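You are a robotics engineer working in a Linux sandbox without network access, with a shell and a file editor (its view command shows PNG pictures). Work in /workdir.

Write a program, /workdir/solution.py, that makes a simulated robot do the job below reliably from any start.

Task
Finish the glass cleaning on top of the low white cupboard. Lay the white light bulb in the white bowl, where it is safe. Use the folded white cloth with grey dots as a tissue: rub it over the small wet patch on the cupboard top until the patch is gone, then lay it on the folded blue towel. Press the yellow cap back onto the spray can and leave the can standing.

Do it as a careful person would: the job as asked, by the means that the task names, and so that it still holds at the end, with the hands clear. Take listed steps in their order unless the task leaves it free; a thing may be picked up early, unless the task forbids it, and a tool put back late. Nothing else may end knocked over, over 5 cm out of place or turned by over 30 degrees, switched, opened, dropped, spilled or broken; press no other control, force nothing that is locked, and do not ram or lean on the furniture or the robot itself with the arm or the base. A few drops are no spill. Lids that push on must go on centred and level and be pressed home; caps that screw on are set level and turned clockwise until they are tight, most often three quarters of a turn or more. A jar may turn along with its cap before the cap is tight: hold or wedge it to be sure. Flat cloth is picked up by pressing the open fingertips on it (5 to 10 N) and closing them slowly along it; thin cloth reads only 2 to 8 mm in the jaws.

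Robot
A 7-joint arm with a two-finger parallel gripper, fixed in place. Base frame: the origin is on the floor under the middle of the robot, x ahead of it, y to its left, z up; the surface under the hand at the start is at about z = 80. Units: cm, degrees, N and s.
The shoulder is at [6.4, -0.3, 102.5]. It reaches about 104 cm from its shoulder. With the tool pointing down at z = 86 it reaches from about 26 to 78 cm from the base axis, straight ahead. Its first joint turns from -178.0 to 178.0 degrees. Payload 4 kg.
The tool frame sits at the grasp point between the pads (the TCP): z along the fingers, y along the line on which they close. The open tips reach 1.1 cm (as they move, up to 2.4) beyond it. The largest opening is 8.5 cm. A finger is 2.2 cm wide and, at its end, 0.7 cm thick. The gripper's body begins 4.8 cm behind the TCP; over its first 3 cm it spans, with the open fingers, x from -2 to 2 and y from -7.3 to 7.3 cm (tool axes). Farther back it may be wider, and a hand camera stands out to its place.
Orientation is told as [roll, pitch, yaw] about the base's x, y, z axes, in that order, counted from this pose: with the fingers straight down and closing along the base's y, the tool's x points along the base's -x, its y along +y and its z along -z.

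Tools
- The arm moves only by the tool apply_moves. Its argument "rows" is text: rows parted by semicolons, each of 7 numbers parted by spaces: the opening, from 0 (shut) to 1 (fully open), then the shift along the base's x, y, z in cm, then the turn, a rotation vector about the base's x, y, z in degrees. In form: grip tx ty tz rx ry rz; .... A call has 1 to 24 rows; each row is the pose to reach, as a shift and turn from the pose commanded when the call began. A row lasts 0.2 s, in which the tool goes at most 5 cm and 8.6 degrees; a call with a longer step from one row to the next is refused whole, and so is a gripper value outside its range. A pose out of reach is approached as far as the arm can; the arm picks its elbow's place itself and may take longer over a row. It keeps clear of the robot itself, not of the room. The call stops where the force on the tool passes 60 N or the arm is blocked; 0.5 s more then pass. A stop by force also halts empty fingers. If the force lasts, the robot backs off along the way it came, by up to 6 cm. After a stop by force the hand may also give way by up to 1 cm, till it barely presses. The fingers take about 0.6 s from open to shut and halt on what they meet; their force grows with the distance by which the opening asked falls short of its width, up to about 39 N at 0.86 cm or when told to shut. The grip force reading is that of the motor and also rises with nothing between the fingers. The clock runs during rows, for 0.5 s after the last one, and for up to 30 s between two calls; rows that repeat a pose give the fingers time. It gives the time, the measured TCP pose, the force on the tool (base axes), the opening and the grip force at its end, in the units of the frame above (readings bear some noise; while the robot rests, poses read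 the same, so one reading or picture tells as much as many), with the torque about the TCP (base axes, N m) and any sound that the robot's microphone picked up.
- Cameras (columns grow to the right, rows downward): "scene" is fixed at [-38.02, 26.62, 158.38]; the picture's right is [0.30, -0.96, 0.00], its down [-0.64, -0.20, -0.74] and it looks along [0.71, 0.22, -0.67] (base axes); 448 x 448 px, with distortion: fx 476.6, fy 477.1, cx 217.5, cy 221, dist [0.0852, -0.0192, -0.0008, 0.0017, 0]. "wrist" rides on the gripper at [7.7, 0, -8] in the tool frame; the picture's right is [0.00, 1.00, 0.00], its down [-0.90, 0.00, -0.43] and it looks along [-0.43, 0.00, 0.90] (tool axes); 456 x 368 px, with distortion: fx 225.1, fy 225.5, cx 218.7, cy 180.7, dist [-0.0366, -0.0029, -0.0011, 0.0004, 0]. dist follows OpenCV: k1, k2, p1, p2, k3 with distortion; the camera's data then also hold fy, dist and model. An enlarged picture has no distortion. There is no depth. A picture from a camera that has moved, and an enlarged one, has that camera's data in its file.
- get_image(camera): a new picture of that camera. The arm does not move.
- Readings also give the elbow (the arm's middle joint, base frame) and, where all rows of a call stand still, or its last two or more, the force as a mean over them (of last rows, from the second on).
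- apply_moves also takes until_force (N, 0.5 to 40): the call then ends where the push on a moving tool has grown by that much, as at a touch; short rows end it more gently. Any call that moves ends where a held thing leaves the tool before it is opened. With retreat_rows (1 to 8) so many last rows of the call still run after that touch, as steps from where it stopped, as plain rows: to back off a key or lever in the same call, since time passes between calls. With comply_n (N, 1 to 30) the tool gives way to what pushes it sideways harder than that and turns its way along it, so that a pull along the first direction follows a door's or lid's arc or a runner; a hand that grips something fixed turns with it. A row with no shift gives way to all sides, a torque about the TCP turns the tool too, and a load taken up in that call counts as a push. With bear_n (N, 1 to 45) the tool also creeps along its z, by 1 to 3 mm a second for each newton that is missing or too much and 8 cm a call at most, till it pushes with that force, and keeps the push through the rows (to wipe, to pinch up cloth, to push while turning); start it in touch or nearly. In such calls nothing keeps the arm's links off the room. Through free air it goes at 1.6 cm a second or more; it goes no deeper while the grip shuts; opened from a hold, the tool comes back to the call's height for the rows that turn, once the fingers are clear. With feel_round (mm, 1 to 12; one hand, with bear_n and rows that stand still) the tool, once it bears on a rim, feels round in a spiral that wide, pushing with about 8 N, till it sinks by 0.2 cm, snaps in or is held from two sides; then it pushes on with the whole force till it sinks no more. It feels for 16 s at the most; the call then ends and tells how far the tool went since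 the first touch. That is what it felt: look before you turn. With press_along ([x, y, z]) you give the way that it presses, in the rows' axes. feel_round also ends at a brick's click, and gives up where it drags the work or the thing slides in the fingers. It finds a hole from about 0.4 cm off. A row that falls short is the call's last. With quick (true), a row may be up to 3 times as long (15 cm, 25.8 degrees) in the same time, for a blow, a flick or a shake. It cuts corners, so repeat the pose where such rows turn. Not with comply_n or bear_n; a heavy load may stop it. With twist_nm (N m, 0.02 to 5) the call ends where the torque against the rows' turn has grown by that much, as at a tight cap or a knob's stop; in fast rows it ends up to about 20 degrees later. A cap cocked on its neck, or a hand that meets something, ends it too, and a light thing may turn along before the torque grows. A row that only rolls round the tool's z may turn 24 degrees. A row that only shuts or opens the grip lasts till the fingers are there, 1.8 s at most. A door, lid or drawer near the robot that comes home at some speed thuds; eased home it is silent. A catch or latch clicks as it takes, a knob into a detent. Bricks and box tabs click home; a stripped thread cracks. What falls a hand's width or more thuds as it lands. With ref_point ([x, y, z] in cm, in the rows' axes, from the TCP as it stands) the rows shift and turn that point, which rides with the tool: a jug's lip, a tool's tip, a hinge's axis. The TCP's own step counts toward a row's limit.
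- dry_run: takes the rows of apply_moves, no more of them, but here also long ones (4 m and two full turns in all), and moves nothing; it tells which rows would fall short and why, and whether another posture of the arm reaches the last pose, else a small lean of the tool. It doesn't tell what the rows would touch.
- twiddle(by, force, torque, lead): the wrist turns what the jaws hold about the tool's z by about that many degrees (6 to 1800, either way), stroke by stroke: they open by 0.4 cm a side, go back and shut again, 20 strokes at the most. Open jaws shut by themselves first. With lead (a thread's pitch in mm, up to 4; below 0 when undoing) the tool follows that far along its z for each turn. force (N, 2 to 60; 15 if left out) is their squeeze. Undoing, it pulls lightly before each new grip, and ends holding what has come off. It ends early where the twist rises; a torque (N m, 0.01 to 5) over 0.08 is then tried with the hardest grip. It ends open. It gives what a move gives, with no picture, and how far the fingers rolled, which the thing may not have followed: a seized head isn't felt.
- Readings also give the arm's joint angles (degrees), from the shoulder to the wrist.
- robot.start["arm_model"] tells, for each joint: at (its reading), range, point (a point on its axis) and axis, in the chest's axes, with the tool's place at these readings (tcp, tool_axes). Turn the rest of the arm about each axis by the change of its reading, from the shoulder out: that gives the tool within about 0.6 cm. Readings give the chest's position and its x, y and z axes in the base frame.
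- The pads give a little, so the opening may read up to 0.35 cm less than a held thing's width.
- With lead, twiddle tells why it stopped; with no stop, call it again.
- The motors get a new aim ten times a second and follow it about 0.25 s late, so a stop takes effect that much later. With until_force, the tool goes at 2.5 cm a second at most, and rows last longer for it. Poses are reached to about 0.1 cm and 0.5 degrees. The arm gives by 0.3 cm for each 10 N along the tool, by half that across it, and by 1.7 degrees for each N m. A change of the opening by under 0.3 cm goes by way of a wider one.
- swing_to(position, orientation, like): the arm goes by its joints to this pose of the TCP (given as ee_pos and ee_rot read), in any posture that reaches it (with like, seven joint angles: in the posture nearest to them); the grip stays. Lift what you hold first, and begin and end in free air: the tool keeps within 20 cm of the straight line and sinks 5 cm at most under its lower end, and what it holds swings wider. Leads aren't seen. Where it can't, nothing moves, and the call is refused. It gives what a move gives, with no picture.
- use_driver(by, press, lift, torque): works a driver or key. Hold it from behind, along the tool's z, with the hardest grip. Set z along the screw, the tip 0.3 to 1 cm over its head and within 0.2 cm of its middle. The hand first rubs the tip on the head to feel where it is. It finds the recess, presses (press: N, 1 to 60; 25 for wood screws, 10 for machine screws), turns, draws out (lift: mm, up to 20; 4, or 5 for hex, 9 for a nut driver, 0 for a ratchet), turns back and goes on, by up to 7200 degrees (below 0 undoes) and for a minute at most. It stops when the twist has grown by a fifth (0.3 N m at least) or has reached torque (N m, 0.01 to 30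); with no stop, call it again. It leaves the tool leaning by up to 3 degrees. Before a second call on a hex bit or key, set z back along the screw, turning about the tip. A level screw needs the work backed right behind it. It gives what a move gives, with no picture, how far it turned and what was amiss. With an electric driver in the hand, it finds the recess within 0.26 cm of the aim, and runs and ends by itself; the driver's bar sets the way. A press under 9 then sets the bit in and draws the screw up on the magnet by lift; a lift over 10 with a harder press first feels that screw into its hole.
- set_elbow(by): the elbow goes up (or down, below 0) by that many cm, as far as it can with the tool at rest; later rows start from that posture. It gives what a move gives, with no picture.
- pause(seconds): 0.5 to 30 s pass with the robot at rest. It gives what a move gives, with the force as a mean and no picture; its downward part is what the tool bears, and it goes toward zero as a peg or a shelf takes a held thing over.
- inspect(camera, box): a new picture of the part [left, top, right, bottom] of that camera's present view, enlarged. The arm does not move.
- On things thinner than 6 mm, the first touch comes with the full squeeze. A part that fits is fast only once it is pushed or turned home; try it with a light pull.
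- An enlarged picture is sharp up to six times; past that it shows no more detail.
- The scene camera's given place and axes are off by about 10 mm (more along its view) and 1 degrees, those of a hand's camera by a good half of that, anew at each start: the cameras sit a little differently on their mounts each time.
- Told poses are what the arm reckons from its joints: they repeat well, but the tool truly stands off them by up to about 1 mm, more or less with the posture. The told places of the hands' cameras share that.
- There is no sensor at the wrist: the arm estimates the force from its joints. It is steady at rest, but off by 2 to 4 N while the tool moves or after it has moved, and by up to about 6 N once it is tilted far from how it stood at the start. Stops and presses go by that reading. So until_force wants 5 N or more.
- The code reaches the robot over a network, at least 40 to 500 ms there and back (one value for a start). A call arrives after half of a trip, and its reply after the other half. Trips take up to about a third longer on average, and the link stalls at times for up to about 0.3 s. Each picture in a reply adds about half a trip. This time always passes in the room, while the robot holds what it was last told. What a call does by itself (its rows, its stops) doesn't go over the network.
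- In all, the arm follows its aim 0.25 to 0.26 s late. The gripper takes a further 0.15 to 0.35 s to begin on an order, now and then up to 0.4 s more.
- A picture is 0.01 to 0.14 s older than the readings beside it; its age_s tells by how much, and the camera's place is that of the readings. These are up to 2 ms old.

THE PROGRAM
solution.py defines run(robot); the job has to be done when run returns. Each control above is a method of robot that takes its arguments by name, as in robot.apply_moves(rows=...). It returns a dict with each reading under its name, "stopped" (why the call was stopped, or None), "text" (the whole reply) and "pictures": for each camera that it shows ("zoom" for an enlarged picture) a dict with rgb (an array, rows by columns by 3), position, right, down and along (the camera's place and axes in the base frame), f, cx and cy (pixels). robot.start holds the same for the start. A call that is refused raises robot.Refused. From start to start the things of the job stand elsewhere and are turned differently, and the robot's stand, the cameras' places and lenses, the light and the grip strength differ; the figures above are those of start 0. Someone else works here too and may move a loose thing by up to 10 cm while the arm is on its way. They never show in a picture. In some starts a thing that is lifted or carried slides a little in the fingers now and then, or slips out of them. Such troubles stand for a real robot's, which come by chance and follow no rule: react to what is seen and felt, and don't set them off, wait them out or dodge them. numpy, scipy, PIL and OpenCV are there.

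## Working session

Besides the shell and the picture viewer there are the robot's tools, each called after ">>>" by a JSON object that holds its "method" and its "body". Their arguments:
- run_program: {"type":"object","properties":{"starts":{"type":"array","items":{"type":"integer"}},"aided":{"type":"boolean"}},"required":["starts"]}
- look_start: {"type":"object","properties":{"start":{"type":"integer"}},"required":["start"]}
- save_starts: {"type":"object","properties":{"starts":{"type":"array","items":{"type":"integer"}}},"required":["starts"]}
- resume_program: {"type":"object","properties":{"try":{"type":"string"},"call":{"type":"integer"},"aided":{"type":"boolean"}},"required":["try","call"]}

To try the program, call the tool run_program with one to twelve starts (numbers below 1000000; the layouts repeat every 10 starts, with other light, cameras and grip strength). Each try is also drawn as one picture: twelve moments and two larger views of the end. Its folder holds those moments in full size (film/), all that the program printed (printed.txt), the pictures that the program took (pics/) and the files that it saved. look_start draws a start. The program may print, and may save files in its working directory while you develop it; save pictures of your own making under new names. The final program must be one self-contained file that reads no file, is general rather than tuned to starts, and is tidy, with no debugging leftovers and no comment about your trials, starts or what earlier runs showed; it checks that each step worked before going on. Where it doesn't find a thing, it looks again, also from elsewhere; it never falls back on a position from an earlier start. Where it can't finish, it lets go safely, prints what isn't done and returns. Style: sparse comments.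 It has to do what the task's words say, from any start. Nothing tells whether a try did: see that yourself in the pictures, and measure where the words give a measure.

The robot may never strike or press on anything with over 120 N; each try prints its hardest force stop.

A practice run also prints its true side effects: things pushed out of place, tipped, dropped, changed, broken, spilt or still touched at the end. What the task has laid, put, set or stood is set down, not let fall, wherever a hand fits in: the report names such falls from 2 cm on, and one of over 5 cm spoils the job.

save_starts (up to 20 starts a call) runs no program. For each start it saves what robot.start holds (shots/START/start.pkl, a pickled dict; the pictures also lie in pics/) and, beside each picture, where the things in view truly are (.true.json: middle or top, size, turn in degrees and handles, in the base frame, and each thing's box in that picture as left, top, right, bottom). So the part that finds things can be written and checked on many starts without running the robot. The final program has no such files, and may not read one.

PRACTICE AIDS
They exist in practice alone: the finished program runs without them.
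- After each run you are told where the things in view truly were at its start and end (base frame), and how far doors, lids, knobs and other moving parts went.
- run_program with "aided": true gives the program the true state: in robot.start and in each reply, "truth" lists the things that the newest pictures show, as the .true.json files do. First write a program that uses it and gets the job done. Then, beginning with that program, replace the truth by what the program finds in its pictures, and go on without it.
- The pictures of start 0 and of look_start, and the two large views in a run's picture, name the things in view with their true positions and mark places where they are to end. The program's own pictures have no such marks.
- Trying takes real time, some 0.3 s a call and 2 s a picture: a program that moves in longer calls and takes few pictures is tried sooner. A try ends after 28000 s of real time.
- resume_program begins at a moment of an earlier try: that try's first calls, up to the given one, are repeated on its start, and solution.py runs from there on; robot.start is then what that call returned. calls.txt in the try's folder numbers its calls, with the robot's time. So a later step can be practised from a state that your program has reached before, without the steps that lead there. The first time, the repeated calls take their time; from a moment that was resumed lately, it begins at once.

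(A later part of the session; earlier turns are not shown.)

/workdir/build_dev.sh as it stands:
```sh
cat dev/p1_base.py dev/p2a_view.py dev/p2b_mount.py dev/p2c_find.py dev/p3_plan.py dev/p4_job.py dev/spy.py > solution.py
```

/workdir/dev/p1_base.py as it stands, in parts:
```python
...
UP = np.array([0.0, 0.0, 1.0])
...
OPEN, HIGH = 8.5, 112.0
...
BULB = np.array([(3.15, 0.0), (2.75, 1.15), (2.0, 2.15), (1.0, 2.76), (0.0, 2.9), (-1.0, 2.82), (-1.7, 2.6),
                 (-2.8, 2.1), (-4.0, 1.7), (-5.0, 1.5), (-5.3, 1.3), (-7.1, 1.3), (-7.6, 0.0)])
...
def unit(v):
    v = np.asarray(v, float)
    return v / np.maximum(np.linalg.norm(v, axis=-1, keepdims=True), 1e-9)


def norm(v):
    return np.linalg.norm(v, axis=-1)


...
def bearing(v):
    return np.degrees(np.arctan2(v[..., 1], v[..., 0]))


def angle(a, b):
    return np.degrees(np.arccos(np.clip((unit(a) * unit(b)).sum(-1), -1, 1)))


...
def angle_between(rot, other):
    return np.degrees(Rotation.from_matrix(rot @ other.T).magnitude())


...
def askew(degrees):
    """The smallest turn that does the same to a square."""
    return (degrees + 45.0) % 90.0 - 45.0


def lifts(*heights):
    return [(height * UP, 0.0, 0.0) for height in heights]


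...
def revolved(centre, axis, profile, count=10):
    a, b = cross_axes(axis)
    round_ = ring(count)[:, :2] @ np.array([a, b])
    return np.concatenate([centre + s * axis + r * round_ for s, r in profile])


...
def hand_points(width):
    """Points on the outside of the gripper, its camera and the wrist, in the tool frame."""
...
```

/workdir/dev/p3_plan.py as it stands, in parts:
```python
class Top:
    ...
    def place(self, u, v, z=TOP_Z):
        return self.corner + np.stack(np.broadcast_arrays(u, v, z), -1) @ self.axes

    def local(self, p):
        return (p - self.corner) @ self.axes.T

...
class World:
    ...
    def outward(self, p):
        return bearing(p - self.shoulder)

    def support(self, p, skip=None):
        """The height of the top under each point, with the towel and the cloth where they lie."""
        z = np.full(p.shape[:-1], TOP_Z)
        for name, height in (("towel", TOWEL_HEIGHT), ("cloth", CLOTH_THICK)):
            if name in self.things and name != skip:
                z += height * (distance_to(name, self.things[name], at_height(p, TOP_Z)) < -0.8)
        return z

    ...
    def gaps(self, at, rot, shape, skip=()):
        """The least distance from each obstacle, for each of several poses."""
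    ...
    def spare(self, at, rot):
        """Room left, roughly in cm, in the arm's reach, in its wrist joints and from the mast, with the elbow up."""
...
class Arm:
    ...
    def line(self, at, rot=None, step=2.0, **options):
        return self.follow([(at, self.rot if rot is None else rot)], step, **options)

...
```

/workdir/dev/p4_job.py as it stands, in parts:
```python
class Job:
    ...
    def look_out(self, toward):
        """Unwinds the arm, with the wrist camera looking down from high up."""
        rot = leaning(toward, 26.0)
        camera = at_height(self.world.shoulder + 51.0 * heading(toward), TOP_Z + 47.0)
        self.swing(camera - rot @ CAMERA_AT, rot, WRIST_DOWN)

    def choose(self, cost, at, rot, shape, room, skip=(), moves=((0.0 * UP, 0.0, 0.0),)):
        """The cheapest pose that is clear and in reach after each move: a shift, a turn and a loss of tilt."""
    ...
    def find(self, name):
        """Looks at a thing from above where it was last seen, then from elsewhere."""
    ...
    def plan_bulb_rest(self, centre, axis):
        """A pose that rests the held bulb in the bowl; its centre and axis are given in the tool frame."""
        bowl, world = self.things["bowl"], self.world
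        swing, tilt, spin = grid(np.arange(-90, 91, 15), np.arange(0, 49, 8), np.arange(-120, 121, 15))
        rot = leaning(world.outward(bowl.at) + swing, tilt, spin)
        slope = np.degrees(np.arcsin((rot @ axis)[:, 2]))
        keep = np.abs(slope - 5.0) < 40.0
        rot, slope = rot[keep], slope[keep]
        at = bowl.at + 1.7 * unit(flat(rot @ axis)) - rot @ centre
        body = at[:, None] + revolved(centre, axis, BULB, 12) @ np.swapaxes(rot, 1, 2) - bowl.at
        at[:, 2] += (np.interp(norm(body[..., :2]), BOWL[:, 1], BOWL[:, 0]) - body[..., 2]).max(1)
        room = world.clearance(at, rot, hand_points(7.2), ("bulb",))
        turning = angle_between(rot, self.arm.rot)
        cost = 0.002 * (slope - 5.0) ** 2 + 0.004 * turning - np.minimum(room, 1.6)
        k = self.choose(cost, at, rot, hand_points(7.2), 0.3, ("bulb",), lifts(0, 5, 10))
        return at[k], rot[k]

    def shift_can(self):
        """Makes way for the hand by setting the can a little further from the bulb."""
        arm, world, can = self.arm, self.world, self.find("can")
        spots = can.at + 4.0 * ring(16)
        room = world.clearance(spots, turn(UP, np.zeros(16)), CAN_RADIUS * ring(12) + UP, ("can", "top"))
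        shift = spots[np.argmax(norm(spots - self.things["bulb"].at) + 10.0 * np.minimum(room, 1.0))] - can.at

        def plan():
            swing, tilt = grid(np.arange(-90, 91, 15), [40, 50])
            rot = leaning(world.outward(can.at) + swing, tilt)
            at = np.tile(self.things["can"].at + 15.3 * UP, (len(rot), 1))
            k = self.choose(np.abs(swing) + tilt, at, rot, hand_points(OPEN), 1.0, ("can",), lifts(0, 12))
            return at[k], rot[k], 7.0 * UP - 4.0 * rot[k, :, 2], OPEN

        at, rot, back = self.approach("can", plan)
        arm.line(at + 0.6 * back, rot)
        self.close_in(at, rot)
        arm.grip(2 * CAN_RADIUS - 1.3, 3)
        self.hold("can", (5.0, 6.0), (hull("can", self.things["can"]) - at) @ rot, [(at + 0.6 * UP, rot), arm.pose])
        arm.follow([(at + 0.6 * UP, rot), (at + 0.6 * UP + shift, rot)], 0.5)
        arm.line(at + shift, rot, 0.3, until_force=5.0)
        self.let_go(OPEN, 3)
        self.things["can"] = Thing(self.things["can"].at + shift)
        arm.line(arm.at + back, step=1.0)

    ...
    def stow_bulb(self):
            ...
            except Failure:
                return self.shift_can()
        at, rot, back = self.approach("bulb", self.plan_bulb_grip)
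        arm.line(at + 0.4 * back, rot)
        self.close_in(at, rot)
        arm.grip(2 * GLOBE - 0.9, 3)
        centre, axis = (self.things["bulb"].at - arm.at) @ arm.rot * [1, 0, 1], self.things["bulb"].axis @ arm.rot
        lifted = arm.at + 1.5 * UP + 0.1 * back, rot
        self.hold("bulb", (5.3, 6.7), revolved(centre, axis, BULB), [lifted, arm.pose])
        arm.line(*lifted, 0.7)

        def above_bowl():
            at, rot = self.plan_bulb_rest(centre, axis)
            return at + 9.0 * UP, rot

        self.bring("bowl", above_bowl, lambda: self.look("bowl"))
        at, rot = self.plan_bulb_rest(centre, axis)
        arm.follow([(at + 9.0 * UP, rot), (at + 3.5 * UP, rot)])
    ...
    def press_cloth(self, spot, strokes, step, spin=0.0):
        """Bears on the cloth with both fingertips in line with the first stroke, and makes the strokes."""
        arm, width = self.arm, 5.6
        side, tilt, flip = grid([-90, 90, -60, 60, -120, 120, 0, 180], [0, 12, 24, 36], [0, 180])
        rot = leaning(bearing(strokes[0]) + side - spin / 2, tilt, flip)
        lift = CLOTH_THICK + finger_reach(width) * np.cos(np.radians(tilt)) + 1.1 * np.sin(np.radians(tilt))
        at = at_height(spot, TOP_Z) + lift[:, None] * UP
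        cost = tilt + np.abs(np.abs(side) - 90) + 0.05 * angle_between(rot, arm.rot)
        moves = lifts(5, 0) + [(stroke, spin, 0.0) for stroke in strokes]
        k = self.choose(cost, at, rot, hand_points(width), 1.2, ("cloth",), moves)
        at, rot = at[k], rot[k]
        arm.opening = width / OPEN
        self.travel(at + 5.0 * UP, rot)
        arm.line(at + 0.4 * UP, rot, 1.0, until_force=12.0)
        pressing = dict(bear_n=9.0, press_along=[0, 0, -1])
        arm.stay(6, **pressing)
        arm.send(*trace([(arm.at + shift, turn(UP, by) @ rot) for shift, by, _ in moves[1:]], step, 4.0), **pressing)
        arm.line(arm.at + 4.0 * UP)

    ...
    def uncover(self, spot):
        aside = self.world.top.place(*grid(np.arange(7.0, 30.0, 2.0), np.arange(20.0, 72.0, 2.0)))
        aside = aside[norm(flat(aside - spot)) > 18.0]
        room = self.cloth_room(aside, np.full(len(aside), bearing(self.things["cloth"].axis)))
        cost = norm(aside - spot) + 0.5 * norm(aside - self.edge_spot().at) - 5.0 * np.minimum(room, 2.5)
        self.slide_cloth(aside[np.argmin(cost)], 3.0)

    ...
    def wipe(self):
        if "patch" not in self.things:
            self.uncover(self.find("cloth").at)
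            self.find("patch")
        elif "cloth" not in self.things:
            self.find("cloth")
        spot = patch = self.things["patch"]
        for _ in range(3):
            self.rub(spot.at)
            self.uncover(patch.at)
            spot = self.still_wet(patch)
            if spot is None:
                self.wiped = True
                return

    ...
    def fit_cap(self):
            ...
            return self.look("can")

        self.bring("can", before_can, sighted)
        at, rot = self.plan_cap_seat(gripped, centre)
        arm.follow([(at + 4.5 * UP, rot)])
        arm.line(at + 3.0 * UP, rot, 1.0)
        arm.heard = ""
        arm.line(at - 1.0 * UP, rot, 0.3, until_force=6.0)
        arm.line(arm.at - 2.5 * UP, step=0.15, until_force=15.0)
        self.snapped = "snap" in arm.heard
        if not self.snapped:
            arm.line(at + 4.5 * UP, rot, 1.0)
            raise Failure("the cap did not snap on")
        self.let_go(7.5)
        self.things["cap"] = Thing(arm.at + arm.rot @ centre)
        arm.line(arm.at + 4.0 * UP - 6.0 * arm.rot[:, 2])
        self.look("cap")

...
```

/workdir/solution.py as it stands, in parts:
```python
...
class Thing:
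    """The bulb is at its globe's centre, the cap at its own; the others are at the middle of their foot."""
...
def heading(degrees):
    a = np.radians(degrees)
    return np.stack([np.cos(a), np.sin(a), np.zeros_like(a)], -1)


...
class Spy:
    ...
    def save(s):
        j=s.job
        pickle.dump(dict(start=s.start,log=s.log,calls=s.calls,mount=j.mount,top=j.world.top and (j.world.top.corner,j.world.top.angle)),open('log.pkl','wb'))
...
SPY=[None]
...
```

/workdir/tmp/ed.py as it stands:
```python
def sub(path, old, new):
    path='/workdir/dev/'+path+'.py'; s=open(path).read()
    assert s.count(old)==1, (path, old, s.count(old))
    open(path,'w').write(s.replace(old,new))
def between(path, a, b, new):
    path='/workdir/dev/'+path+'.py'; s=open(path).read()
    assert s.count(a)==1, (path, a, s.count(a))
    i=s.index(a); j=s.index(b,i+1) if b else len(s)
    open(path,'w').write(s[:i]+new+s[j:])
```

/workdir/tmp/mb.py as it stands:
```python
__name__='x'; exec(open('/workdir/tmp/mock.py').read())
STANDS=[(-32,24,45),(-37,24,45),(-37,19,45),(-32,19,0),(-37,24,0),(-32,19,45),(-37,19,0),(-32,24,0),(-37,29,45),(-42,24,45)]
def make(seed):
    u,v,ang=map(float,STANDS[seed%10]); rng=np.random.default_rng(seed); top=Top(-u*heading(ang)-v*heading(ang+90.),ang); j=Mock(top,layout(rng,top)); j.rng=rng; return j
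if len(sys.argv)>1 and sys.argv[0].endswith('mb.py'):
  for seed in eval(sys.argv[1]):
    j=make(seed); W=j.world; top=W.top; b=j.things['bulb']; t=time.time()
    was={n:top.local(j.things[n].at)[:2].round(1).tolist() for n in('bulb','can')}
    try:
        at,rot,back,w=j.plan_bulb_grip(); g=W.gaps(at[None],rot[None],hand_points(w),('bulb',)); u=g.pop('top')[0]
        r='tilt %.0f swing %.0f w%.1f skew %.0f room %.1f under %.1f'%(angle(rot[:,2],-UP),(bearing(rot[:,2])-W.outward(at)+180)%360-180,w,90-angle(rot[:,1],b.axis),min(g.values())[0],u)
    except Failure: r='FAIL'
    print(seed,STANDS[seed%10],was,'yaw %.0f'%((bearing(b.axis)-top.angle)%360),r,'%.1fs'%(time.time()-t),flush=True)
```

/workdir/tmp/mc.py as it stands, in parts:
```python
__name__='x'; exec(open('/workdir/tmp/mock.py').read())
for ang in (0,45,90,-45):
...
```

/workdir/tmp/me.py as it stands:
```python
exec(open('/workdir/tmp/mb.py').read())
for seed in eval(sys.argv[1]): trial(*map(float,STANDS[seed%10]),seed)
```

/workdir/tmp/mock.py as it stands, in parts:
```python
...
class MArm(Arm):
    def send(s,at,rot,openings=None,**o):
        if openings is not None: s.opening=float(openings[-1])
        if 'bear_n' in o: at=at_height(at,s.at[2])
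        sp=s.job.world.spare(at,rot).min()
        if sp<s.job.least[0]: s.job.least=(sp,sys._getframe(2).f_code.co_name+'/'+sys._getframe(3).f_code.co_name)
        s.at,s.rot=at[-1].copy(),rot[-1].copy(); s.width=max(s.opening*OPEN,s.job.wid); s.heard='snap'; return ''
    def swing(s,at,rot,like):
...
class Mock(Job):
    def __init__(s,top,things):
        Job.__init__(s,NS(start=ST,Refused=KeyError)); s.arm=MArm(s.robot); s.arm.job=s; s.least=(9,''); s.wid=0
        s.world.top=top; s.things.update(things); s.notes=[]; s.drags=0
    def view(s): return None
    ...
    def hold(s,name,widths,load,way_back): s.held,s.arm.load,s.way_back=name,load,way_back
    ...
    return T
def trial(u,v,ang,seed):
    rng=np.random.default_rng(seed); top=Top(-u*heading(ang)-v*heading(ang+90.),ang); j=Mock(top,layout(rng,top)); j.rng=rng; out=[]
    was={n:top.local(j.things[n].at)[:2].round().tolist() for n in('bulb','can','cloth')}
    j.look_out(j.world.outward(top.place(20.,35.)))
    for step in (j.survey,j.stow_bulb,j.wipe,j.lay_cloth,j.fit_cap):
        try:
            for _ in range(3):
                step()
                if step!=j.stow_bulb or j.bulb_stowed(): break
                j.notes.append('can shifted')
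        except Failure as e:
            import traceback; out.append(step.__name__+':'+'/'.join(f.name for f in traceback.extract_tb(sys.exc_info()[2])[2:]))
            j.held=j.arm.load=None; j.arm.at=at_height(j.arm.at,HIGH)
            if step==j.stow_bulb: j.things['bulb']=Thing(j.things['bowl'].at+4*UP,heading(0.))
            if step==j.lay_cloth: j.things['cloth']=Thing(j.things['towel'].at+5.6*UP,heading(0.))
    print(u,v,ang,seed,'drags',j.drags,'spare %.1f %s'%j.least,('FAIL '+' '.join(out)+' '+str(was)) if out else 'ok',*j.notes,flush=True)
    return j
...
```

View /workdir/tmp/a.png

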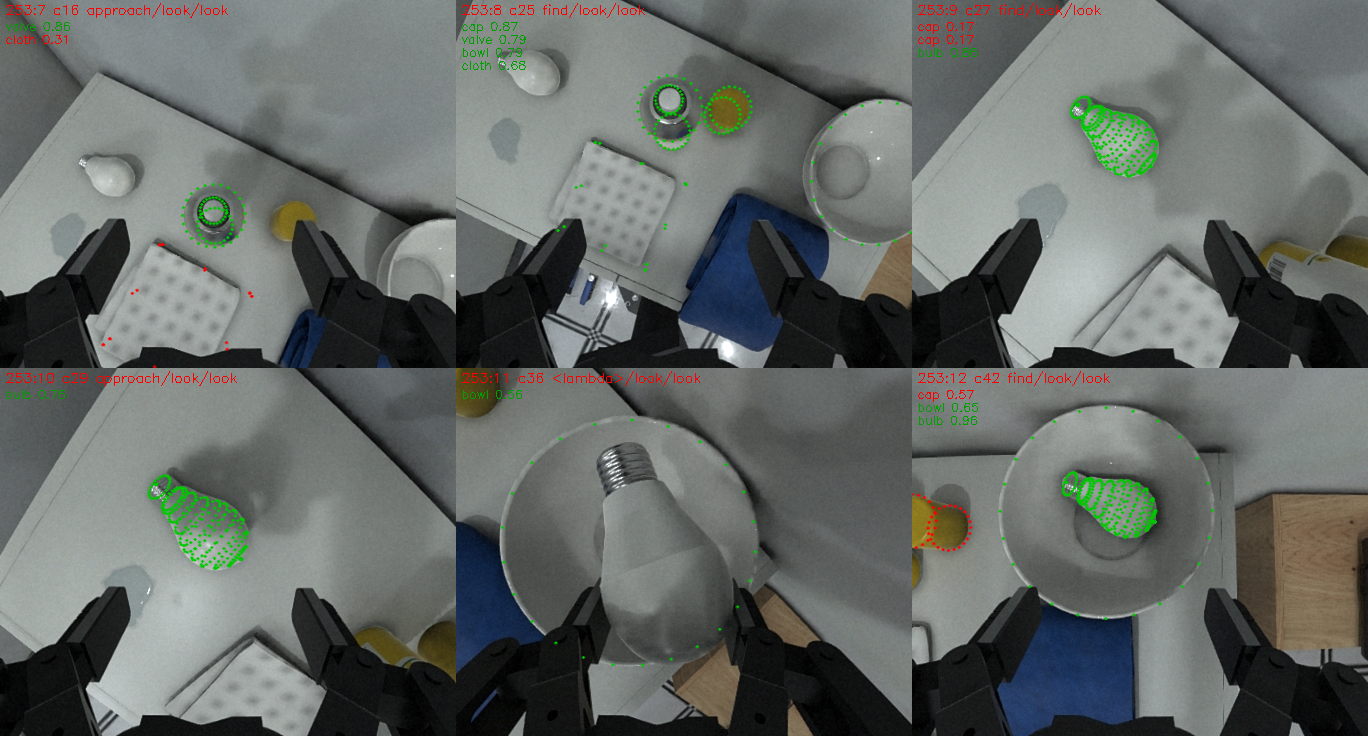

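```bash
cd /workdir && export OMP_NUM_THREADS=1 && cat > tmp/e1.py <<'EOF'
import sys,re; sys.path.insert(0,'/workdir/tmp')
from ed import *
sub('p4_job','''        self.hold("bulb", (5.3, 6.7), revolved(centre, axis, BULB), [lifted, arm.pose])
''','''        straight = unit(axis * [1, 0, 1])  # The jaws may turn a bulb that lies askew.
        load = np.concatenate([revolved(centre, axis, BULB), revolved(centre - straight, straight, BULB)])
        self.hold("bulb", (5.3, 6.8), load, [lifted, arm.pose])
''')
sub('p4_job','''        shift = spots[np.argmax(norm(spots - self.things["bulb"].at) + 10.0 * np.minimum(room, 1.0))] - can.at
''','''        gain = norm(spots - self.things["bulb"].at) + np.interp(room, [-3.0, 1.0, 4.0], [-40.0, 0.0, 1.5])
        shift = spots[np.argmax(gain)] - can.at
''')
s=open('/workdir/tmp/mock.py').read()
s=s.replace("""        s.at,s.rot=at[-1].copy()""","""        fr=[]; f=sys._getframe(1)
        while f and len(fr)<7: fr.append(f.f_code.co_name); f=f.f_back
        who=[n for n in fr if n not in('line','follow','stay','grip','close_in','lower','let_go')][0]
        shape=hand_points(max(s.opening*OPEN,s.job.wid) if s.load is None else 5.7 if s.job.held!='cloth' else 2.0)
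        for what,sh in (('hand',shape),('load',s.load)):
            if sh is None: continue
            for n,g in s.job.world.gaps(at,rot,sh,(s.job.held,)).items():
                k=(who,what,n); s.job.close[k]=min(s.job.close.get(k,9),g.min())
        s.at,s.rot=at[-1].copy()""").replace("s.drags=0","s.drags=0; s.close={}")
s=s.replace("*j.notes,flush","*j.notes,{'/'.join(k):round(float(g),1) for k,g in j.close.items() if g<0.5 and '/'.join(k) not in FINE},flush")
s=s.replace("def trial(","FINE='stow_bulb/hand/bulb stow_bulb/hand/top stow_bulb/load/top stow_bulb/load/bowl press_cloth/hand/cloth take_cloth/hand/cloth take_cloth/load/top lay_cloth/load/towel lay_cloth/load/top lay_cloth/hand/cloth grip_cap/hand/cap grip_cap/load/top fit_cap/load/can fit_cap/hand/cap fit_cap/hand/can shift_can/hand/can shift_can/load/top take_cloth/load/handles'.split()\ndef trial(")
open('/workdir/tmp/mock.py','w').write(s)
EOF
python3 tmp/e1.py; (timeout 570 python3 tmp/me.py "range(500,530)" > tmp/o1.txt 2>&1 &  timeout 570 python3 tmp/me.py "range(530,560)" > tmp/o2.txt 2>&1; wait); cat tmp/o1.txt tmp/o2.txt | cut -c1-250
```

```text
-32.0 24.0 45.0 500 drags 4 spare -2.1 line/swing ok {'lay_cloth/hand/towel': -0.3, 'grip_cap/hand/top': 0.5}
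-37.0 24.0 45.0 501 drags 5 spare -3.0 line/swing ok {'lay_cloth/hand/towel': 0.1, 'grip_cap/hand/top': 0.5}
-37.0 19.0 45.0 502 drags 5 spare -3.0 line/swing ok {'lay_cloth/hand/towel': 0.1, 'grip_cap/hand/top': 0.5}
-32.0 19.0 0.0 503 drags 5 spare -3.6 line/swing ok {'lay_cloth/hand/towel': 0.1, 'grip_cap/hand/top': 0.5}
-37.0 24.0 0.0 504 drags 3 spare -3.2 line/swing ok {'travel/load/bowl': 0.1, 'lay_cloth/hand/towel': -0.4, 'lay_cloth/load/bowl': 0.1, 'grip_cap/hand/top': 0.5}
-32.0 19.0 45.0 505 drags 5 spare -2.8 line/swing ok {'lay_cloth/hand/towel': 0.1, 'grip_cap/hand/top': 0.5}
-37.0 19.0 0.0 506 drags 4 spare -2.2 line/swing ok {'lay_cloth/hand/towel': 0.1, 'grip_cap/hand/top': 0.5}
-32.0 24.0 0.0 507 drags 6 spare -2.7 line/swing ok {'travel/load/bowl': 0.3, 'lay_cloth/hand/towel': -0.9, 'lay_cloth/load/bowl': 0.3, 'grip_cap/hand/top': 0.5}
-37.0 29.0 45.0 508 drags 4 spare -1.3 line/swing ok {'travel/load/bowl': 0.1, 'lay_cloth/hand/towel': -1.2, 'lay_cloth/load/bowl': -0.1, 'grip_cap/hand/top': 0.5}
-42.0 24.0 45.0 509 drags 4 spare -1.0 line/swing ok {'travel/load/bowl': 0.4, 'lay_cloth/hand/towel': 0.1, 'lay_cloth/load/bowl': 0.5, 'grip_cap/hand/top': 0.5}
-32.0 24.0 45.0 510 drags 5 spare -2.3 line/swing ok {'travel/load/bowl': 0.4, 'lay_cloth/hand/towel': 0.1, 'lay_cloth/load/bowl': 0.4, 'grip_cap/hand/top': 0.5}
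-37.0 24.0 45.0 511 drags 4 spare -1.9 line/swing ok {'lay_cloth/hand/towel': -1.0, 'grip_cap/hand/top': 0.5}
-37.0 19.0 45.0 512 drags 4 spare -3.1 line/swing ok {'lay_cloth/hand/towel': 0.1, 'grip_cap/hand/top': 0.5}
-32.0 19.0 0.0 513 drags 4 spare -3.4 line/swing ok {'travel/load/bowl': 0.1, 'lay_cloth/hand/towel': -0.3, 'lay_cloth/load/bowl': 0.1, 'grip_cap/hand/top': 0.5}
-37.0 24.0 0.0 514 drags 5 spare -3.0 line/swing ok {'travel/load/bowl': 0.1, 'lay_cloth/hand/towel': -1.1, 'lay_cloth/load/bowl': 0.0, 'grip_cap/hand/top': 0.5}
-32.0 19.0 45.0 515 drags 4 spare -2.5 line/swing ok {'lay_cloth/hand/towel': 0.1, 'grip_cap/hand/top': 0.5}
-37.0 19.0 0.0 516 drags 4 spare -2.0 line/swing ok {'lay_cloth/hand/towel': -0.3, 'grip_cap/hand/top': 0.5}
-32.0 24.0 0.0 517 drags 6 spare -2.4 line/swing ok {'lay_cloth/hand/towel': -1.2, 'grip_cap/hand/top': 0.5}
-37.0 29.0 45.0 518 drags 4 spare -1.4 line/swing ok {'lay_cloth/hand/towel': -0.7, 'grip_cap/hand/top': 0.5}
-42.0 24.0 45.0 519 drags 4 spare -0.8 line/swing ok {'travel/load/bowl': 0.2, 'lay_cloth/hand/towel': -0.3, 'lay_cloth/load/bowl': 0.2, 'grip_cap/hand/top': 0.5}
-32.0 24.0 45.0 520 drags 5 spare -2.5 line/swing ok {'lay_cloth/hand/towel': 0.1, 'grip_cap/hand/top': 0.5}
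-37.0 24.0 45.0 521 drags 5 spare -2.1 line/swing ok {'travel/load/bowl': 0.1, 'lay_cloth/hand/towel': -0.5, 'lay_cloth/load/bowl': -0.1, 'grip_cap/hand/top': 0.5}
-37.0 19.0 45.0 522 drags 6 spare -2.6 line/swing ok {'travel/load/bowl': 0.3, 'lay_cloth/hand/towel': -0.1, 'lay_cloth/load/bowl': 0.4, 'grip_cap/hand/top': 0.5}
-32.0 19.0 0.0 523 drags 6 spare -3.3 line/swing ok {'lay_cloth/hand/towel': 0.1, 'grip_cap/hand/top': 0.5}
-37.0 24.0 0.0 524 drags 5 spare -1.6 line/swing ok {'lay_cloth/hand/towel': -0.5, 'grip_cap/hand/top': 0.5}
-32.0 19.0 45.0 525 drags 4 spare -2.6 line/swing ok {'lay_cloth/hand/towel': 0.1}
-32.0 24.0 45.0 530 drags 5 spare -4.3 travel/go_above FAIL stow_bulb:bring/travel {'bulb': [31.0, 56.0], 'can': [34.0, 45.0], 'cloth': [17.0, 47.0]} {'travel/load/bowl': 0.1, 'lay_cloth/hand/towel': -0.5, 'lay_cloth/load/bowl': -0.0, 'grip_cap/hand/
-37.0 24.0 45.0 531 drags 4 spare -3.2 line/swing ok {'lay_cloth/hand/towel': 0.1, 'grip_cap/hand/top': 0.5}
-37.0 19.0 45.0 532 drags 4 spare -2.6 line/swing ok {'travel/load/bowl': 0.1, 'lay_cloth/hand/towel': -0.4, 'lay_cloth/load/bowl': 0.1, 'grip_cap/hand/top': 0.5}
-32.0 19.0 0.0 533 drags 6 spare -2.2 line/swing ok {'travel/load/bowl': 0.3, 'lay_cloth/hand/towel': 0.1, 'lay_cloth/load/bowl': 0.3, 'grip_cap/hand/top': 0.5}
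-37.0 24.0 0.0 534 drags 3 spare -1.5 line/swing ok {'travel/load/bowl': 0.1, 'lay_cloth/hand/towel': -0.8, 'lay_cloth/load/bowl': -0.1, 'grip_cap/hand/top': 0.5}
-32.0 19.0 45.0 535 drags 6 spare -2.8 line/swing ok {'lay_cloth/hand/towel': 0.1, 'grip_cap/hand/top': 0.5}
-37.0 19.0 0.0 536 drags 6 spare -2.1 line/swing ok {'travel/load/bowl': 0.3, 'lay_cloth/hand/towel': 0.1, 'lay_cloth/load/bowl': 0.3, 'grip_cap/hand/top': 0.5}
-32.0 24.0 0.0 537 drags 6 spare -2.4 line/swing ok {'travel/load/bowl': 0.5, 'lay_cloth/hand/towel': -1.2, 'grip_cap/hand/top': 0.5}
-37.0 29.0 45.0 538 drags 4 spare -1.4 line/swing ok {'travel/load/bowl': 0.4, 'lay_cloth/hand/towel': -1.2, 'lay_cloth/load/bowl': 0.5, 'grip_cap/hand/top': 0.5}
-42.0 24.0 45.0 539 drags 4 spare -1.1 line/swing ok {'lay_cloth/hand/towel': 0.1, 'grip_cap/hand/top': 0.5}
-32.0 24.0 45.0 540 drags 5 spare -2.3 line/swing ok {'lay_cloth/hand/towel': 0.1, 'grip_cap/hand/top': 0.5}
-37.0 24.0 45.0 541 drags 5 spare -2.1 line/swing ok {'travel/load/bowl': 0.1, 'lay_cloth/hand/towel': -0.5, 'lay_cloth/load/bowl': -0.0, 'grip_cap/hand/top': 0.5}
-37.0 19.0 45.0 542 drags 4 spare -1.2 line/swing ok {'lay_cloth/hand/towel': 0.1, 'grip_cap/hand/top': 0.5}
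-32.0 19.0 0.0 543 drags 4 spare -3.6 line/swing ok {'stow_bulb/load/cloth': -0.5, 'lay_cloth/hand/towel': 0.1, 'grip_cap/hand/top': 0.5}
-37.0 24.0 0.0 544 drags 4 spare -3.2 line/swing ok {'travel/load/bowl': 0.3, 'lay_cloth/hand/towel': -0.3, 'lay_cloth/load/bowl': 0.4, 'grip_cap/hand/top': 0.5}
-32.0 19.0 45.0 545 drags 6 spare -2.8 line/swing ok {'lay_cloth/hand/towel': 0.1, 'grip_cap/hand/top': 0.5}
-37.0 19.0 0.0 546 drags 5 spare -1.7 line/swing ok {'travel/load/bowl': 0.1, 'lay_cloth/hand/towel': -1.1, 'lay_cloth/load/bowl': 0.0, 'grip_cap/hand/top': 0.5}
-32.0 24.0 0.0 547 drags 6 spare -2.4 line/swing ok {'travel/load/bowl': 0.3, 'lay_cloth/hand/towel': -1.2, 'lay_cloth/load/bowl': 0.4, 'grip_cap/hand/top': 0.5}
-37.0 29.0 45.0 548 drags 7 spare -1.3 line/swing ok {'travel/load/bowl': 0.1, 'lay_cloth/hand/towel': -1.2, 'lay_cloth/load/bowl': -0.1, 'grip_cap/hand/top': 0.5}
-42.0 24.0 45.0 549 drags 6 spare -0.8 line/swing ok {'travel/load/bowl': 0.1, 'lay_cloth/hand/towel': -0.3, 'lay_cloth/load/bowl': 0.1, 'grip_cap/hand/top': 0.5}
-32.0 24.0 45.0 550 drags 4 spare -1.9 line/swing ok {'travel/load/bowl': 0.1, 'lay_cloth/hand/towel': -1.1, 'lay_cloth/load/bowl': 0.1, 'grip_cap/hand/top': 0.5}
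-37.0 24.0 45.0 551 drags 7 spare -2.0 line/swing ok {'travel/load/bowl': 0.1, 'lay_cloth/hand/towel': -0.5, 'lay_cloth/load/bowl': -0.2, 'grip_cap/hand/top': 0.5}
-37.0 19.0 45.0 552 drags 4 spare -2.6 line/swing ok {'travel/load/bowl': 0.3, 'lay_cloth/hand/towel': -0.2, 'lay_cloth/load/bowl': 0.3, 'grip_cap/hand/top': 0.5}
-32.0 19.0 0.0 553 drags 5 spare -2.2 line/swing ok {'travel/load/bowl': 0.3, 'lay_cloth/hand/towel': 0.1, 'lay_cloth/load/bowl': 0.3, 'grip_cap/hand/top': 0.5}
```

```bash
cd /workdir && export OMP_NUM_THREADS=1 && cat > tmp/mf.py <<'EOF'
exec(open('/workdir/tmp/mb.py').read())
j=make(530); W=j.world; top=W.top
print({n:(top.local(t.at).round(1),round((bearing(t.axis)-top.angle)%360)) for n,t in j.things.items()})
_r=W.route
def route(a,b,shape,skip,low,room):
    w=_r(a,b,shape,skip,low,room)
    ends=np.array([a[0],b[0]]),np.array([a[1],b[1]])
    print(room,w and len(w),top.local(ends[0]).round(1).tolist(),'tilt',angle(ends[1][:,:,2],-UP),'x',bearing(ends[1][:,:,0])-top.angle,'turn %.0f'%angle_between(a[1],b[1]),'spare',W.spare(*ends),{k:v.round(1).tolist() for k,v in W.gaps(*ends,shape,skip).items() if v.min()<4})
    return w
W.route=route
j.look_out(j.world.outward(top.place(20.,35.)))
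try: j.stow_bulb()
except Failure as e: print(e)
EOF
python3 tmp/mf.py
```

```text
{'bowl': (array([33.2, 15. , 80. ]), 315), 'towel': (array([11.9, 21. , 80. ]), 90), 'cap': (array([32.9, 36. , 82.6]), 315), 'patch': (array([14.7, 66. , 80. ]), 315), 'can': (array([33.5, 44.7, 80. ]), 315), 'cloth': (array([16.9, 46.6, 80. ]), 88), 'bulb': (array([30.6, 55.7, 82.9]), 302)}
2.5 2 [[17.5, 34.2, 116.4], [23.4, 51.2, 94.7]] tilt [26. 20.] x [18.33 32.06] turn 15 spare [4.36 7.63] {'can': [21.8, 3.0]}
2.5 4 [[23.4, 51.2, 94.7], [30.8, 54.8, 93.1]] tilt [20.  5.] x [  32.06 -207.83] turn 120 spare [7.63 1.66] {'can': [3.1, 2.2]}
2.5 None [[30.6, 55.6, 85.6], [34.8, 15.5, 94.5]] tilt [5. 8.] x [-207.83 -139.1 ] turn 70 spare [3.32 2.27] {'top': [1.7, 10.5], 'wall': [6.4, 3.2], 'bowl': [25.0, 4.0], 'can': [2.8, 20.4], 'cloth': [2.3, 23.5]}
1.8 None [[30.6, 55.6, 85.6], [34.8, 15.5, 94.5]] tilt [5. 8.] x [-207.83 -139.1 ] turn 70 spare [3.32 2.27] {'top': [1.7, 10.5], 'wall': [6.4, 3.2], 'bowl': [25.0, 4.0], 'can': [2.8, 20.4], 'cloth': [2.3, 23.5]}
1.0 None [[30.6, 55.6, 85.6], [34.8, 15.5, 94.5]] tilt [5. 8.] x [-207.83 -139.1 ] turn 70 spare [3.32 2.27] {'top': [1.7, 10.5], 'wall': [6.4, 3.2], 'bowl': [25.0, 4.0], 'can': [2.8, 20.4], 'cloth': [2.3, 23.5]}
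2.5 None [[30.6, 55.6, 85.6], [34.8, 15.5, 94.5]] tilt [5. 8.] x [-207.83 -139.1 ] turn 70 spare [3.32 2.27] {'top': [1.7, 10.5], 'wall': [6.4, 3.2], 'bowl': [25.0, 4.0], 'can': [2.8, 20.4], 'cloth': [2.3, 23.5]}
1.8 None [[30.6, 55.6, 85.6], [34.8, 15.5, 94.5]] tilt [5. 8.] x [-207.83 -139.1 ] turn 70 spare [3.32 2.27] {'top': [1.7, 10.5], 'wall': [6.4, 3.2], 'bowl': [25.0, 4.0], 'can': [2.8, 20.4], 'cloth': [2.3, 23.5]}
1.0 None [[30.6, 55.6, 85.6], [34.8, 15.5, 94.5]] tilt [5. 8.] x [-207.83 -139.1 ] turn 70 spare [3.32 2.27] {'top': [1.7, 10.5], 'wall': [6.4, 3.2], 'bowl': [25.0, 4.0], 'can': [2.8, 20.4], 'cloth': [2.3, 23.5]}
2.5 None [[30.6, 55.6, 85.6], [34.8, 15.5, 94.5]] tilt [5. 8.] x [-207.83 -139.1 ] turn 70 spare [3.32 2.27] {'top': [1.7, 10.5], 'wall': [6.4, 3.2], 'bowl': [25.0, 4.0], 'can': [2.8, 20.4], 'cloth': [2.3, 23.5]}
1.8 None [[30.6, 55.6, 85.6], [34.8, 15.5, 94.5]] tilt [5. 8.] x [-207.83 -139.1 ] turn 70 spare [3.32 2.27] {'top': [1.7, 10.5], 'wall': [6.4, 3.2], 'bowl': [25.0, 4.0], 'can': [2.8, 20.4], 'cloth': [2.3, 23.5]}
1.0 None [[30.6, 55.6, 85.6], [34.8, 15.5, 94.5]] tilt [5. 8.] x [-207.83 -139.1 ] turn 70 spare [3.32 2.27] {'top': [1.7, 10.5], 'wall': [6.4, 3.2], 'bowl': [25.0, 4.0], 'can': [2.8, 20.4], 'cloth': [2.3, 23.5]}
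the arm does not get there
```

```bash
cd /workdir && export OMP_NUM_THREADS=1 && cat > tmp/e1.py <<'EOF'
import sys,re; sys.path.insert(0,'/workdir/tmp')
from ed import *
sub('p3_plan','''    def support(self, p, skip=None):''','''    def roll(self, at, rot):
        """How far the hand is turned from having its camera on the outward side."""
        return (bearing(rot[..., 0]) - self.outward(at) + 180.0) % 360.0 - 180.0

    def support(self, p, skip=None):''')
sub('p4_job','''        keep = np.abs(slope - 5.0) < 40.0
''','''        keep = (np.abs(slope - 5.0) < 40.0) & (np.abs(world.roll(bowl.at, rot) - world.roll(*self.arm.pose)) < 110.0)
''')
s=open('/workdir/tmp/mock.py').read().replace("FINE='","FINE='lay_cloth/hand/towel grip_cap/hand/top travel/load/bowl lay_cloth/load/bowl ")
open('/workdir/tmp/mock.py','w').write(s)
EOF
python3 tmp/e1.py; python3 tmp/mf.py | tail -2; nohup python3 tmp/me.py "range(600,760)" > tmp/o1.txt 2>&1 &
cd /workdir; export OMP_NUM_THREADS=1; nohup python3 tmp/me.py "range(800,960)" > tmp/o2.txt 2>&1 &
sleep 560; cat /workdir/tmp/o[12].txt | wc -l
```

```text
2.5 9 [[30.6, 55.6, 85.6], [34.0, 13.5, 94.9]] tilt [5. 8.] x [-207.83 -213.72] turn 14 spare [3.32 1.01] {'top': [1.7, 10.1], 'wall': [6.4, 3.2], 'can': [2.8, 20.1], 'cloth': [2.3, 21.7]}
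2.5 2 [[34.0, 13.5, 94.9], [27.0, 14.2, 97.0]] tilt [ 8. 28.] x [-213.72   -5.29] turn 154 spare [1.01 4.44] {'wall': [3.2, 11.1]}
47
```

```bash
cd /workdir && cat > tmp/e1.py <<'EOF'
import sys,re; sys.path.insert(0,'/workdir/tmp')
from ed import *
between('p4_job','''        if "patch" not in self.things:
''','''        spot = patch = self.things["patch"]''','''        if "patch" not in self.things:
            try:
                self.find("patch")
            except Failure:
                return self.uncover(self.find("cloth").at)
        if "cloth" not in self.things:
            self.find("cloth")
''')
between('p4_job','''        arm.line(arm.at - 2.5 * UP, step=0.15, until_force=15.0)''','''        if not self.snapped:''','''        for force in (15.0, 26.0):
            arm.line(arm.at - 2.5 * UP, step=0.15, until_force=force)
            self.snapped = "snap" in arm.heard
            if self.snapped:
                break
''')
sub('p4_job','''        if not self.snapped:
            arm.line(at + 4.5''','''        else:
            arm.line(at + 4.5''')
EOF
python3 tmp/e1.py; sleep 570; cat /workdir/tmp/o[12].txt | wc -l; grep -hv "ok {}" tmp/o[12].txt | cut -c1-250
```

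```text
109
-42.0 24.0 45.0 619 drags 5 spare -0.8 line/swing ok {'stow_bulb/load/wall': -0.9}
-37.0 24.0 45.0 621 drags 5 spare -2.3 line/swing ok {'stow_bulb/hand/bowl': 0.5}
-37.0 24.0 45.0 651 drags 4 spare -2.1 line/swing ok {'press_cloth/hand/can': 0.2}
```

```bash
cd /workdir && cat > tmp/e1.py <<'EOF'
import sys,re; sys.path.insert(0,'/workdir/tmp')
from ed import *
sub('p4_job','''        moves = lifts(5, 0) + [(stroke, spin, 0.0) for stroke in strokes]
        k = self.choose(cost, at, rot, hand_points(width), 1.2, ("cloth",), moves)
''','''        moves = lifts(5, 0) + [(strokes[0] / 2, spin / 2, 0.0)] + [(stroke, spin, 0.0) for stroke in strokes]
        k = self.choose(cost, at, rot, hand_points(width), 1.2, ("cloth",), moves)
''')
EOF
python3 tmp/e1.py; sleep 575; cat /workdir/tmp/o[12].txt | wc -l
```

```text
173
```

```bash
sleep 578; cat /workdir/tmp/o[12].txt | wc -l
```

```text
237
```

```bash
sleep 578; cd /workdir; cat tmp/o[12].txt | wc -l; grep -hv "ok {}" tmp/o[12].txt | cut -c1-250
```

```text
298
-42.0 24.0 45.0 619 drags 5 spare -0.8 line/swing ok {'stow_bulb/load/wall': -0.9}
-37.0 24.0 45.0 621 drags 5 spare -2.3 line/swing ok {'stow_bulb/hand/bowl': 0.5}
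-37.0 24.0 45.0 651 drags 4 spare -2.1 line/swing ok {'press_cloth/hand/can': 0.2}
-32.0 24.0 45.0 670 drags 5 spare -2.3 line/swing ok {'stow_bulb/hand/wall': 0.4, 'stow_bulb/hand/can': 0.4}
-32.0 19.0 45.0 675 drags 6 spare -3.0 line/swing ok can shifted {}
-32.0 19.0 45.0 705 drags 5 spare -2.8 line/swing ok {'stow_bulb/load/wall': -0.4}
-37.0 19.0 45.0 732 drags 6 spare -1.2 line/swing ok {'stow_bulb/hand/bowl': 0.5}
-32.0 24.0 45.0 890 drags 5 spare -2.5 line/swing ok {'stow_bulb/hand/bowl': 0.5}
-37.0 19.0 45.0 892 drags 6 spare -2.8 line/swing ok can shifted {}
-37.0 29.0 45.0 898 drags 5 spare -3.1 line/swing ok {'stow_bulb/load/wall': -0.1}
-37.0 19.0 45.0 902 drags 5 spare -2.8 line/swing ok {'press_cloth/hand/can': 0.4}
-32.0 19.0 45.0 905 drags 5 spare -2.3 line/swing ok {'travel/load/top': -0.8}
-37.0 19.0 0.0 906 drags 3 spare -1.9 line/swing ok {'stow_bulb/load/cloth': 0.1}
-32.0 19.0 45.0 945 drags 4 spare -2.3 line/swing ok can shifted {}
```

```bash
cd /workdir && export OMP_NUM_THREADS=1; sleep 200; (timeout 370 python3 tmp/mock.py "[-27,-32,-42]" "[14,19,29,34]" "[0]" "[1]" > tmp/o3.txt 2>&1 &  timeout 370 python3 tmp/mock.py "[-27,-42]" "[14,29,34]" "[45,90,-45]" "[1]" > tmp/o4.txt 2>&1; wait); cat tmp/o3.txt tmp/o4.txt | cut -c1-220; cat tmp/o[12].txt | grep -c FAIL
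cat > dev/x_edge.py <<'EOF'

# dev only: other edge spots
class Edgy(Dev):
    def edge_spot(self):
        top=self.world.top; v=self.V
        return Thing(top.place(4.6, v), heading(top.angle + 65.0))
def run(robot):
    SPY[0]=robot=Spy(robot); robot.job=job=Edgy(robot); job.V=[71.,55.,71.,59.][int(abs(sum(robot.start['ee_pos']))*100)%4]; print('V',job.V)
    try: job.run()
    finally: robot.save()
EOF
sh build_dev.sh; cat dev/x_edge.py >> solution.py
```

```text
-27.0 14.0 0.0 41001 drags 4 spare 0.5 travel/bring ok {}
-27.0 19.0 0.0 46001 drags 5 spare 0.7 lay_cloth/trial ok {}
-27.0 29.0 0.0 56001 drags 13 spare 0.7 travel/bring FAIL lay_cloth:take_cloth/present_cloth {'bulb': [23.0, 67.0], 'can': [35.0, 43.0], 'cloth': [15.0, 45.0]} {}
-27.0 34.0 0.0 61001 drags 14 spare 0.6 travel/bring FAIL lay_cloth:take_cloth/present_cloth {'bulb': [36.0, 71.0], 'can': [28.0, 43.0], 'cloth': [15.0, 47.0]} {}
-32.0 14.0 0.0 46001 drags 4 spare -2.1 line/swing ok {}
-32.0 19.0 0.0 51001 drags 4 spare -2.3 line/swing ok {}
-32.0 29.0 0.0 61001 drags 6 spare -0.2 take_cloth/lay_cloth ok {'lay_cloth/load/handles': 0.1}
-32.0 34.0 0.0 66001 drags 6 spare -0.7 take_cloth/lay_cloth ok {'lay_cloth/load/handles': 0.1}
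-42.0 14.0 0.0 56001 drags 4 spare -1.1 line/swing ok {}
-42.0 19.0 0.0 61001 drags 5 spare -2.2 line/swing ok {}
-42.0 29.0 0.0 71001 drags 4 spare 0.7 travel/approach ok {'lay_cloth/load/handles': 0.1}
-42.0 34.0 0.0 76001 drags 5 spare -2.3 line/swing ok {}
-27.0 14.0 45.0 86001 drags 5 spare -2.6 line/swing ok {}
-27.0 29.0 45.0 101001 drags 6 spare -2.6 line/swing ok {}
-27.0 34.0 45.0 106001 drags 14 spare 0.0 travel/go_above FAIL lay_cloth:take_cloth/present_cloth {'bulb': [28.0, 68.0], 'can': [34.0, 46.0], 'cloth': [11.0, 47.0]} {}
-42.0 14.0 45.0 101001 drags 4 spare 0.5 line/press_cloth FAIL lay_cloth:bring/travel {'bulb': [26.0, 65.0], 'can': [29.0, 51.0], 'cloth': [14.0, 50.0]} {}
-42.0 29.0 45.0 116001 drags 5 spare -2.6 line/swing ok {}
-42.0 34.0 45.0 121001 drags 3 spare -1.1 line/swing ok {}
-27.0 14.0 90.0 131001 drags 0 spare -0.6 travel/go_above FAIL survey:survey_views/go_above/travel/look_out/swing stow_bulb:find/go_above/travel/look_out/swing wipe:rub/slide_cloth/find/go_above/travel/look_out/swing lay
-27.0 29.0 90.0 146001 drags 0 spare 0.0 travel/go_above FAIL survey:survey_views/go_above/travel/look_out/swing stow_bulb:find/go_above/travel/look_out/swing wipe:rub/slide_cloth/drag_cloth/drag_cloth/press_cloth/choose
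-27.0 34.0 90.0 151001 drags 0 spare -1.0 travel/go_above FAIL stow_bulb:find/go_above/travel/look_out/swing wipe:rub/slide_cloth/drag_cloth/drag_cloth/press_cloth/choose lay_cloth:take_cloth/present_cloth/drag_cloth/dra
-42.0 14.0 90.0 146001 drags 0 spare -2.0 travel/go_above FAIL survey:survey_views/go_above/travel/look_out/swing stow_bulb:find/go_above/travel/look_out/swing wipe:rub/slide_cloth/drag_cloth/drag_cloth/press_cloth/choos
-42.0 29.0 90.0 161001 drags 0 spare -1.6 travel/go_above FAIL stow_bulb:approach/plan_bulb_grip wipe:rub/slide_cloth/drag_cloth/drag_cloth/press_cloth/choose lay_cloth:take_cloth/present_cloth/drag_cloth/drag_cloth/pres
-42.0 34.0 90.0 166001 drags 0 spare -0.5 travel/go_above FAIL stow_bulb:approach/plan_bulb_grip wipe:rub/slide_cloth/drag_cloth/drag_cloth/press_cloth/choose lay_cloth:take_cloth/present_cloth/drag_cloth/drag_cloth/pres
-27.0 14.0 -45.0 86001 drags 6 spare -0.1 take_cloth/lay_cloth ok {}
-27.0 29.0 -45.0 101001 drags 13 spare 0.5 travel/go_above FAIL lay_cloth:take_cloth/present_cloth {'bulb': [29.0, 65.0], 'can': [29.0, 51.0], 'cloth': [14.0, 50.0]} {}
-27.0 34.0 -45.0 106001 drags 13 spare 0.5 travel/go_above FAIL lay_cloth:take_cloth/present_cloth {'bulb': [23.0, 57.0], 'can': [34.0, 46.0], 'cloth': [11.0, 47.0]} {}
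-42.0 14.0 -45.0 101001 drags 4 spare 1.5 travel/bring FAIL lay_cloth:bring/travel {'bulb': [29.0, 65.0], 'can': [29.0, 51.0], 'cloth': [14.0, 50.0]} {}
-42.0 29.0 -45.0 116001 drags 5 spare -2.7 line/swing ok {}
-42.0 34.0 -45.0 121001 drags 3 spare 0.8 lay_cloth/trial ok {'lay_cloth/load/handles': 0.1}
0
```

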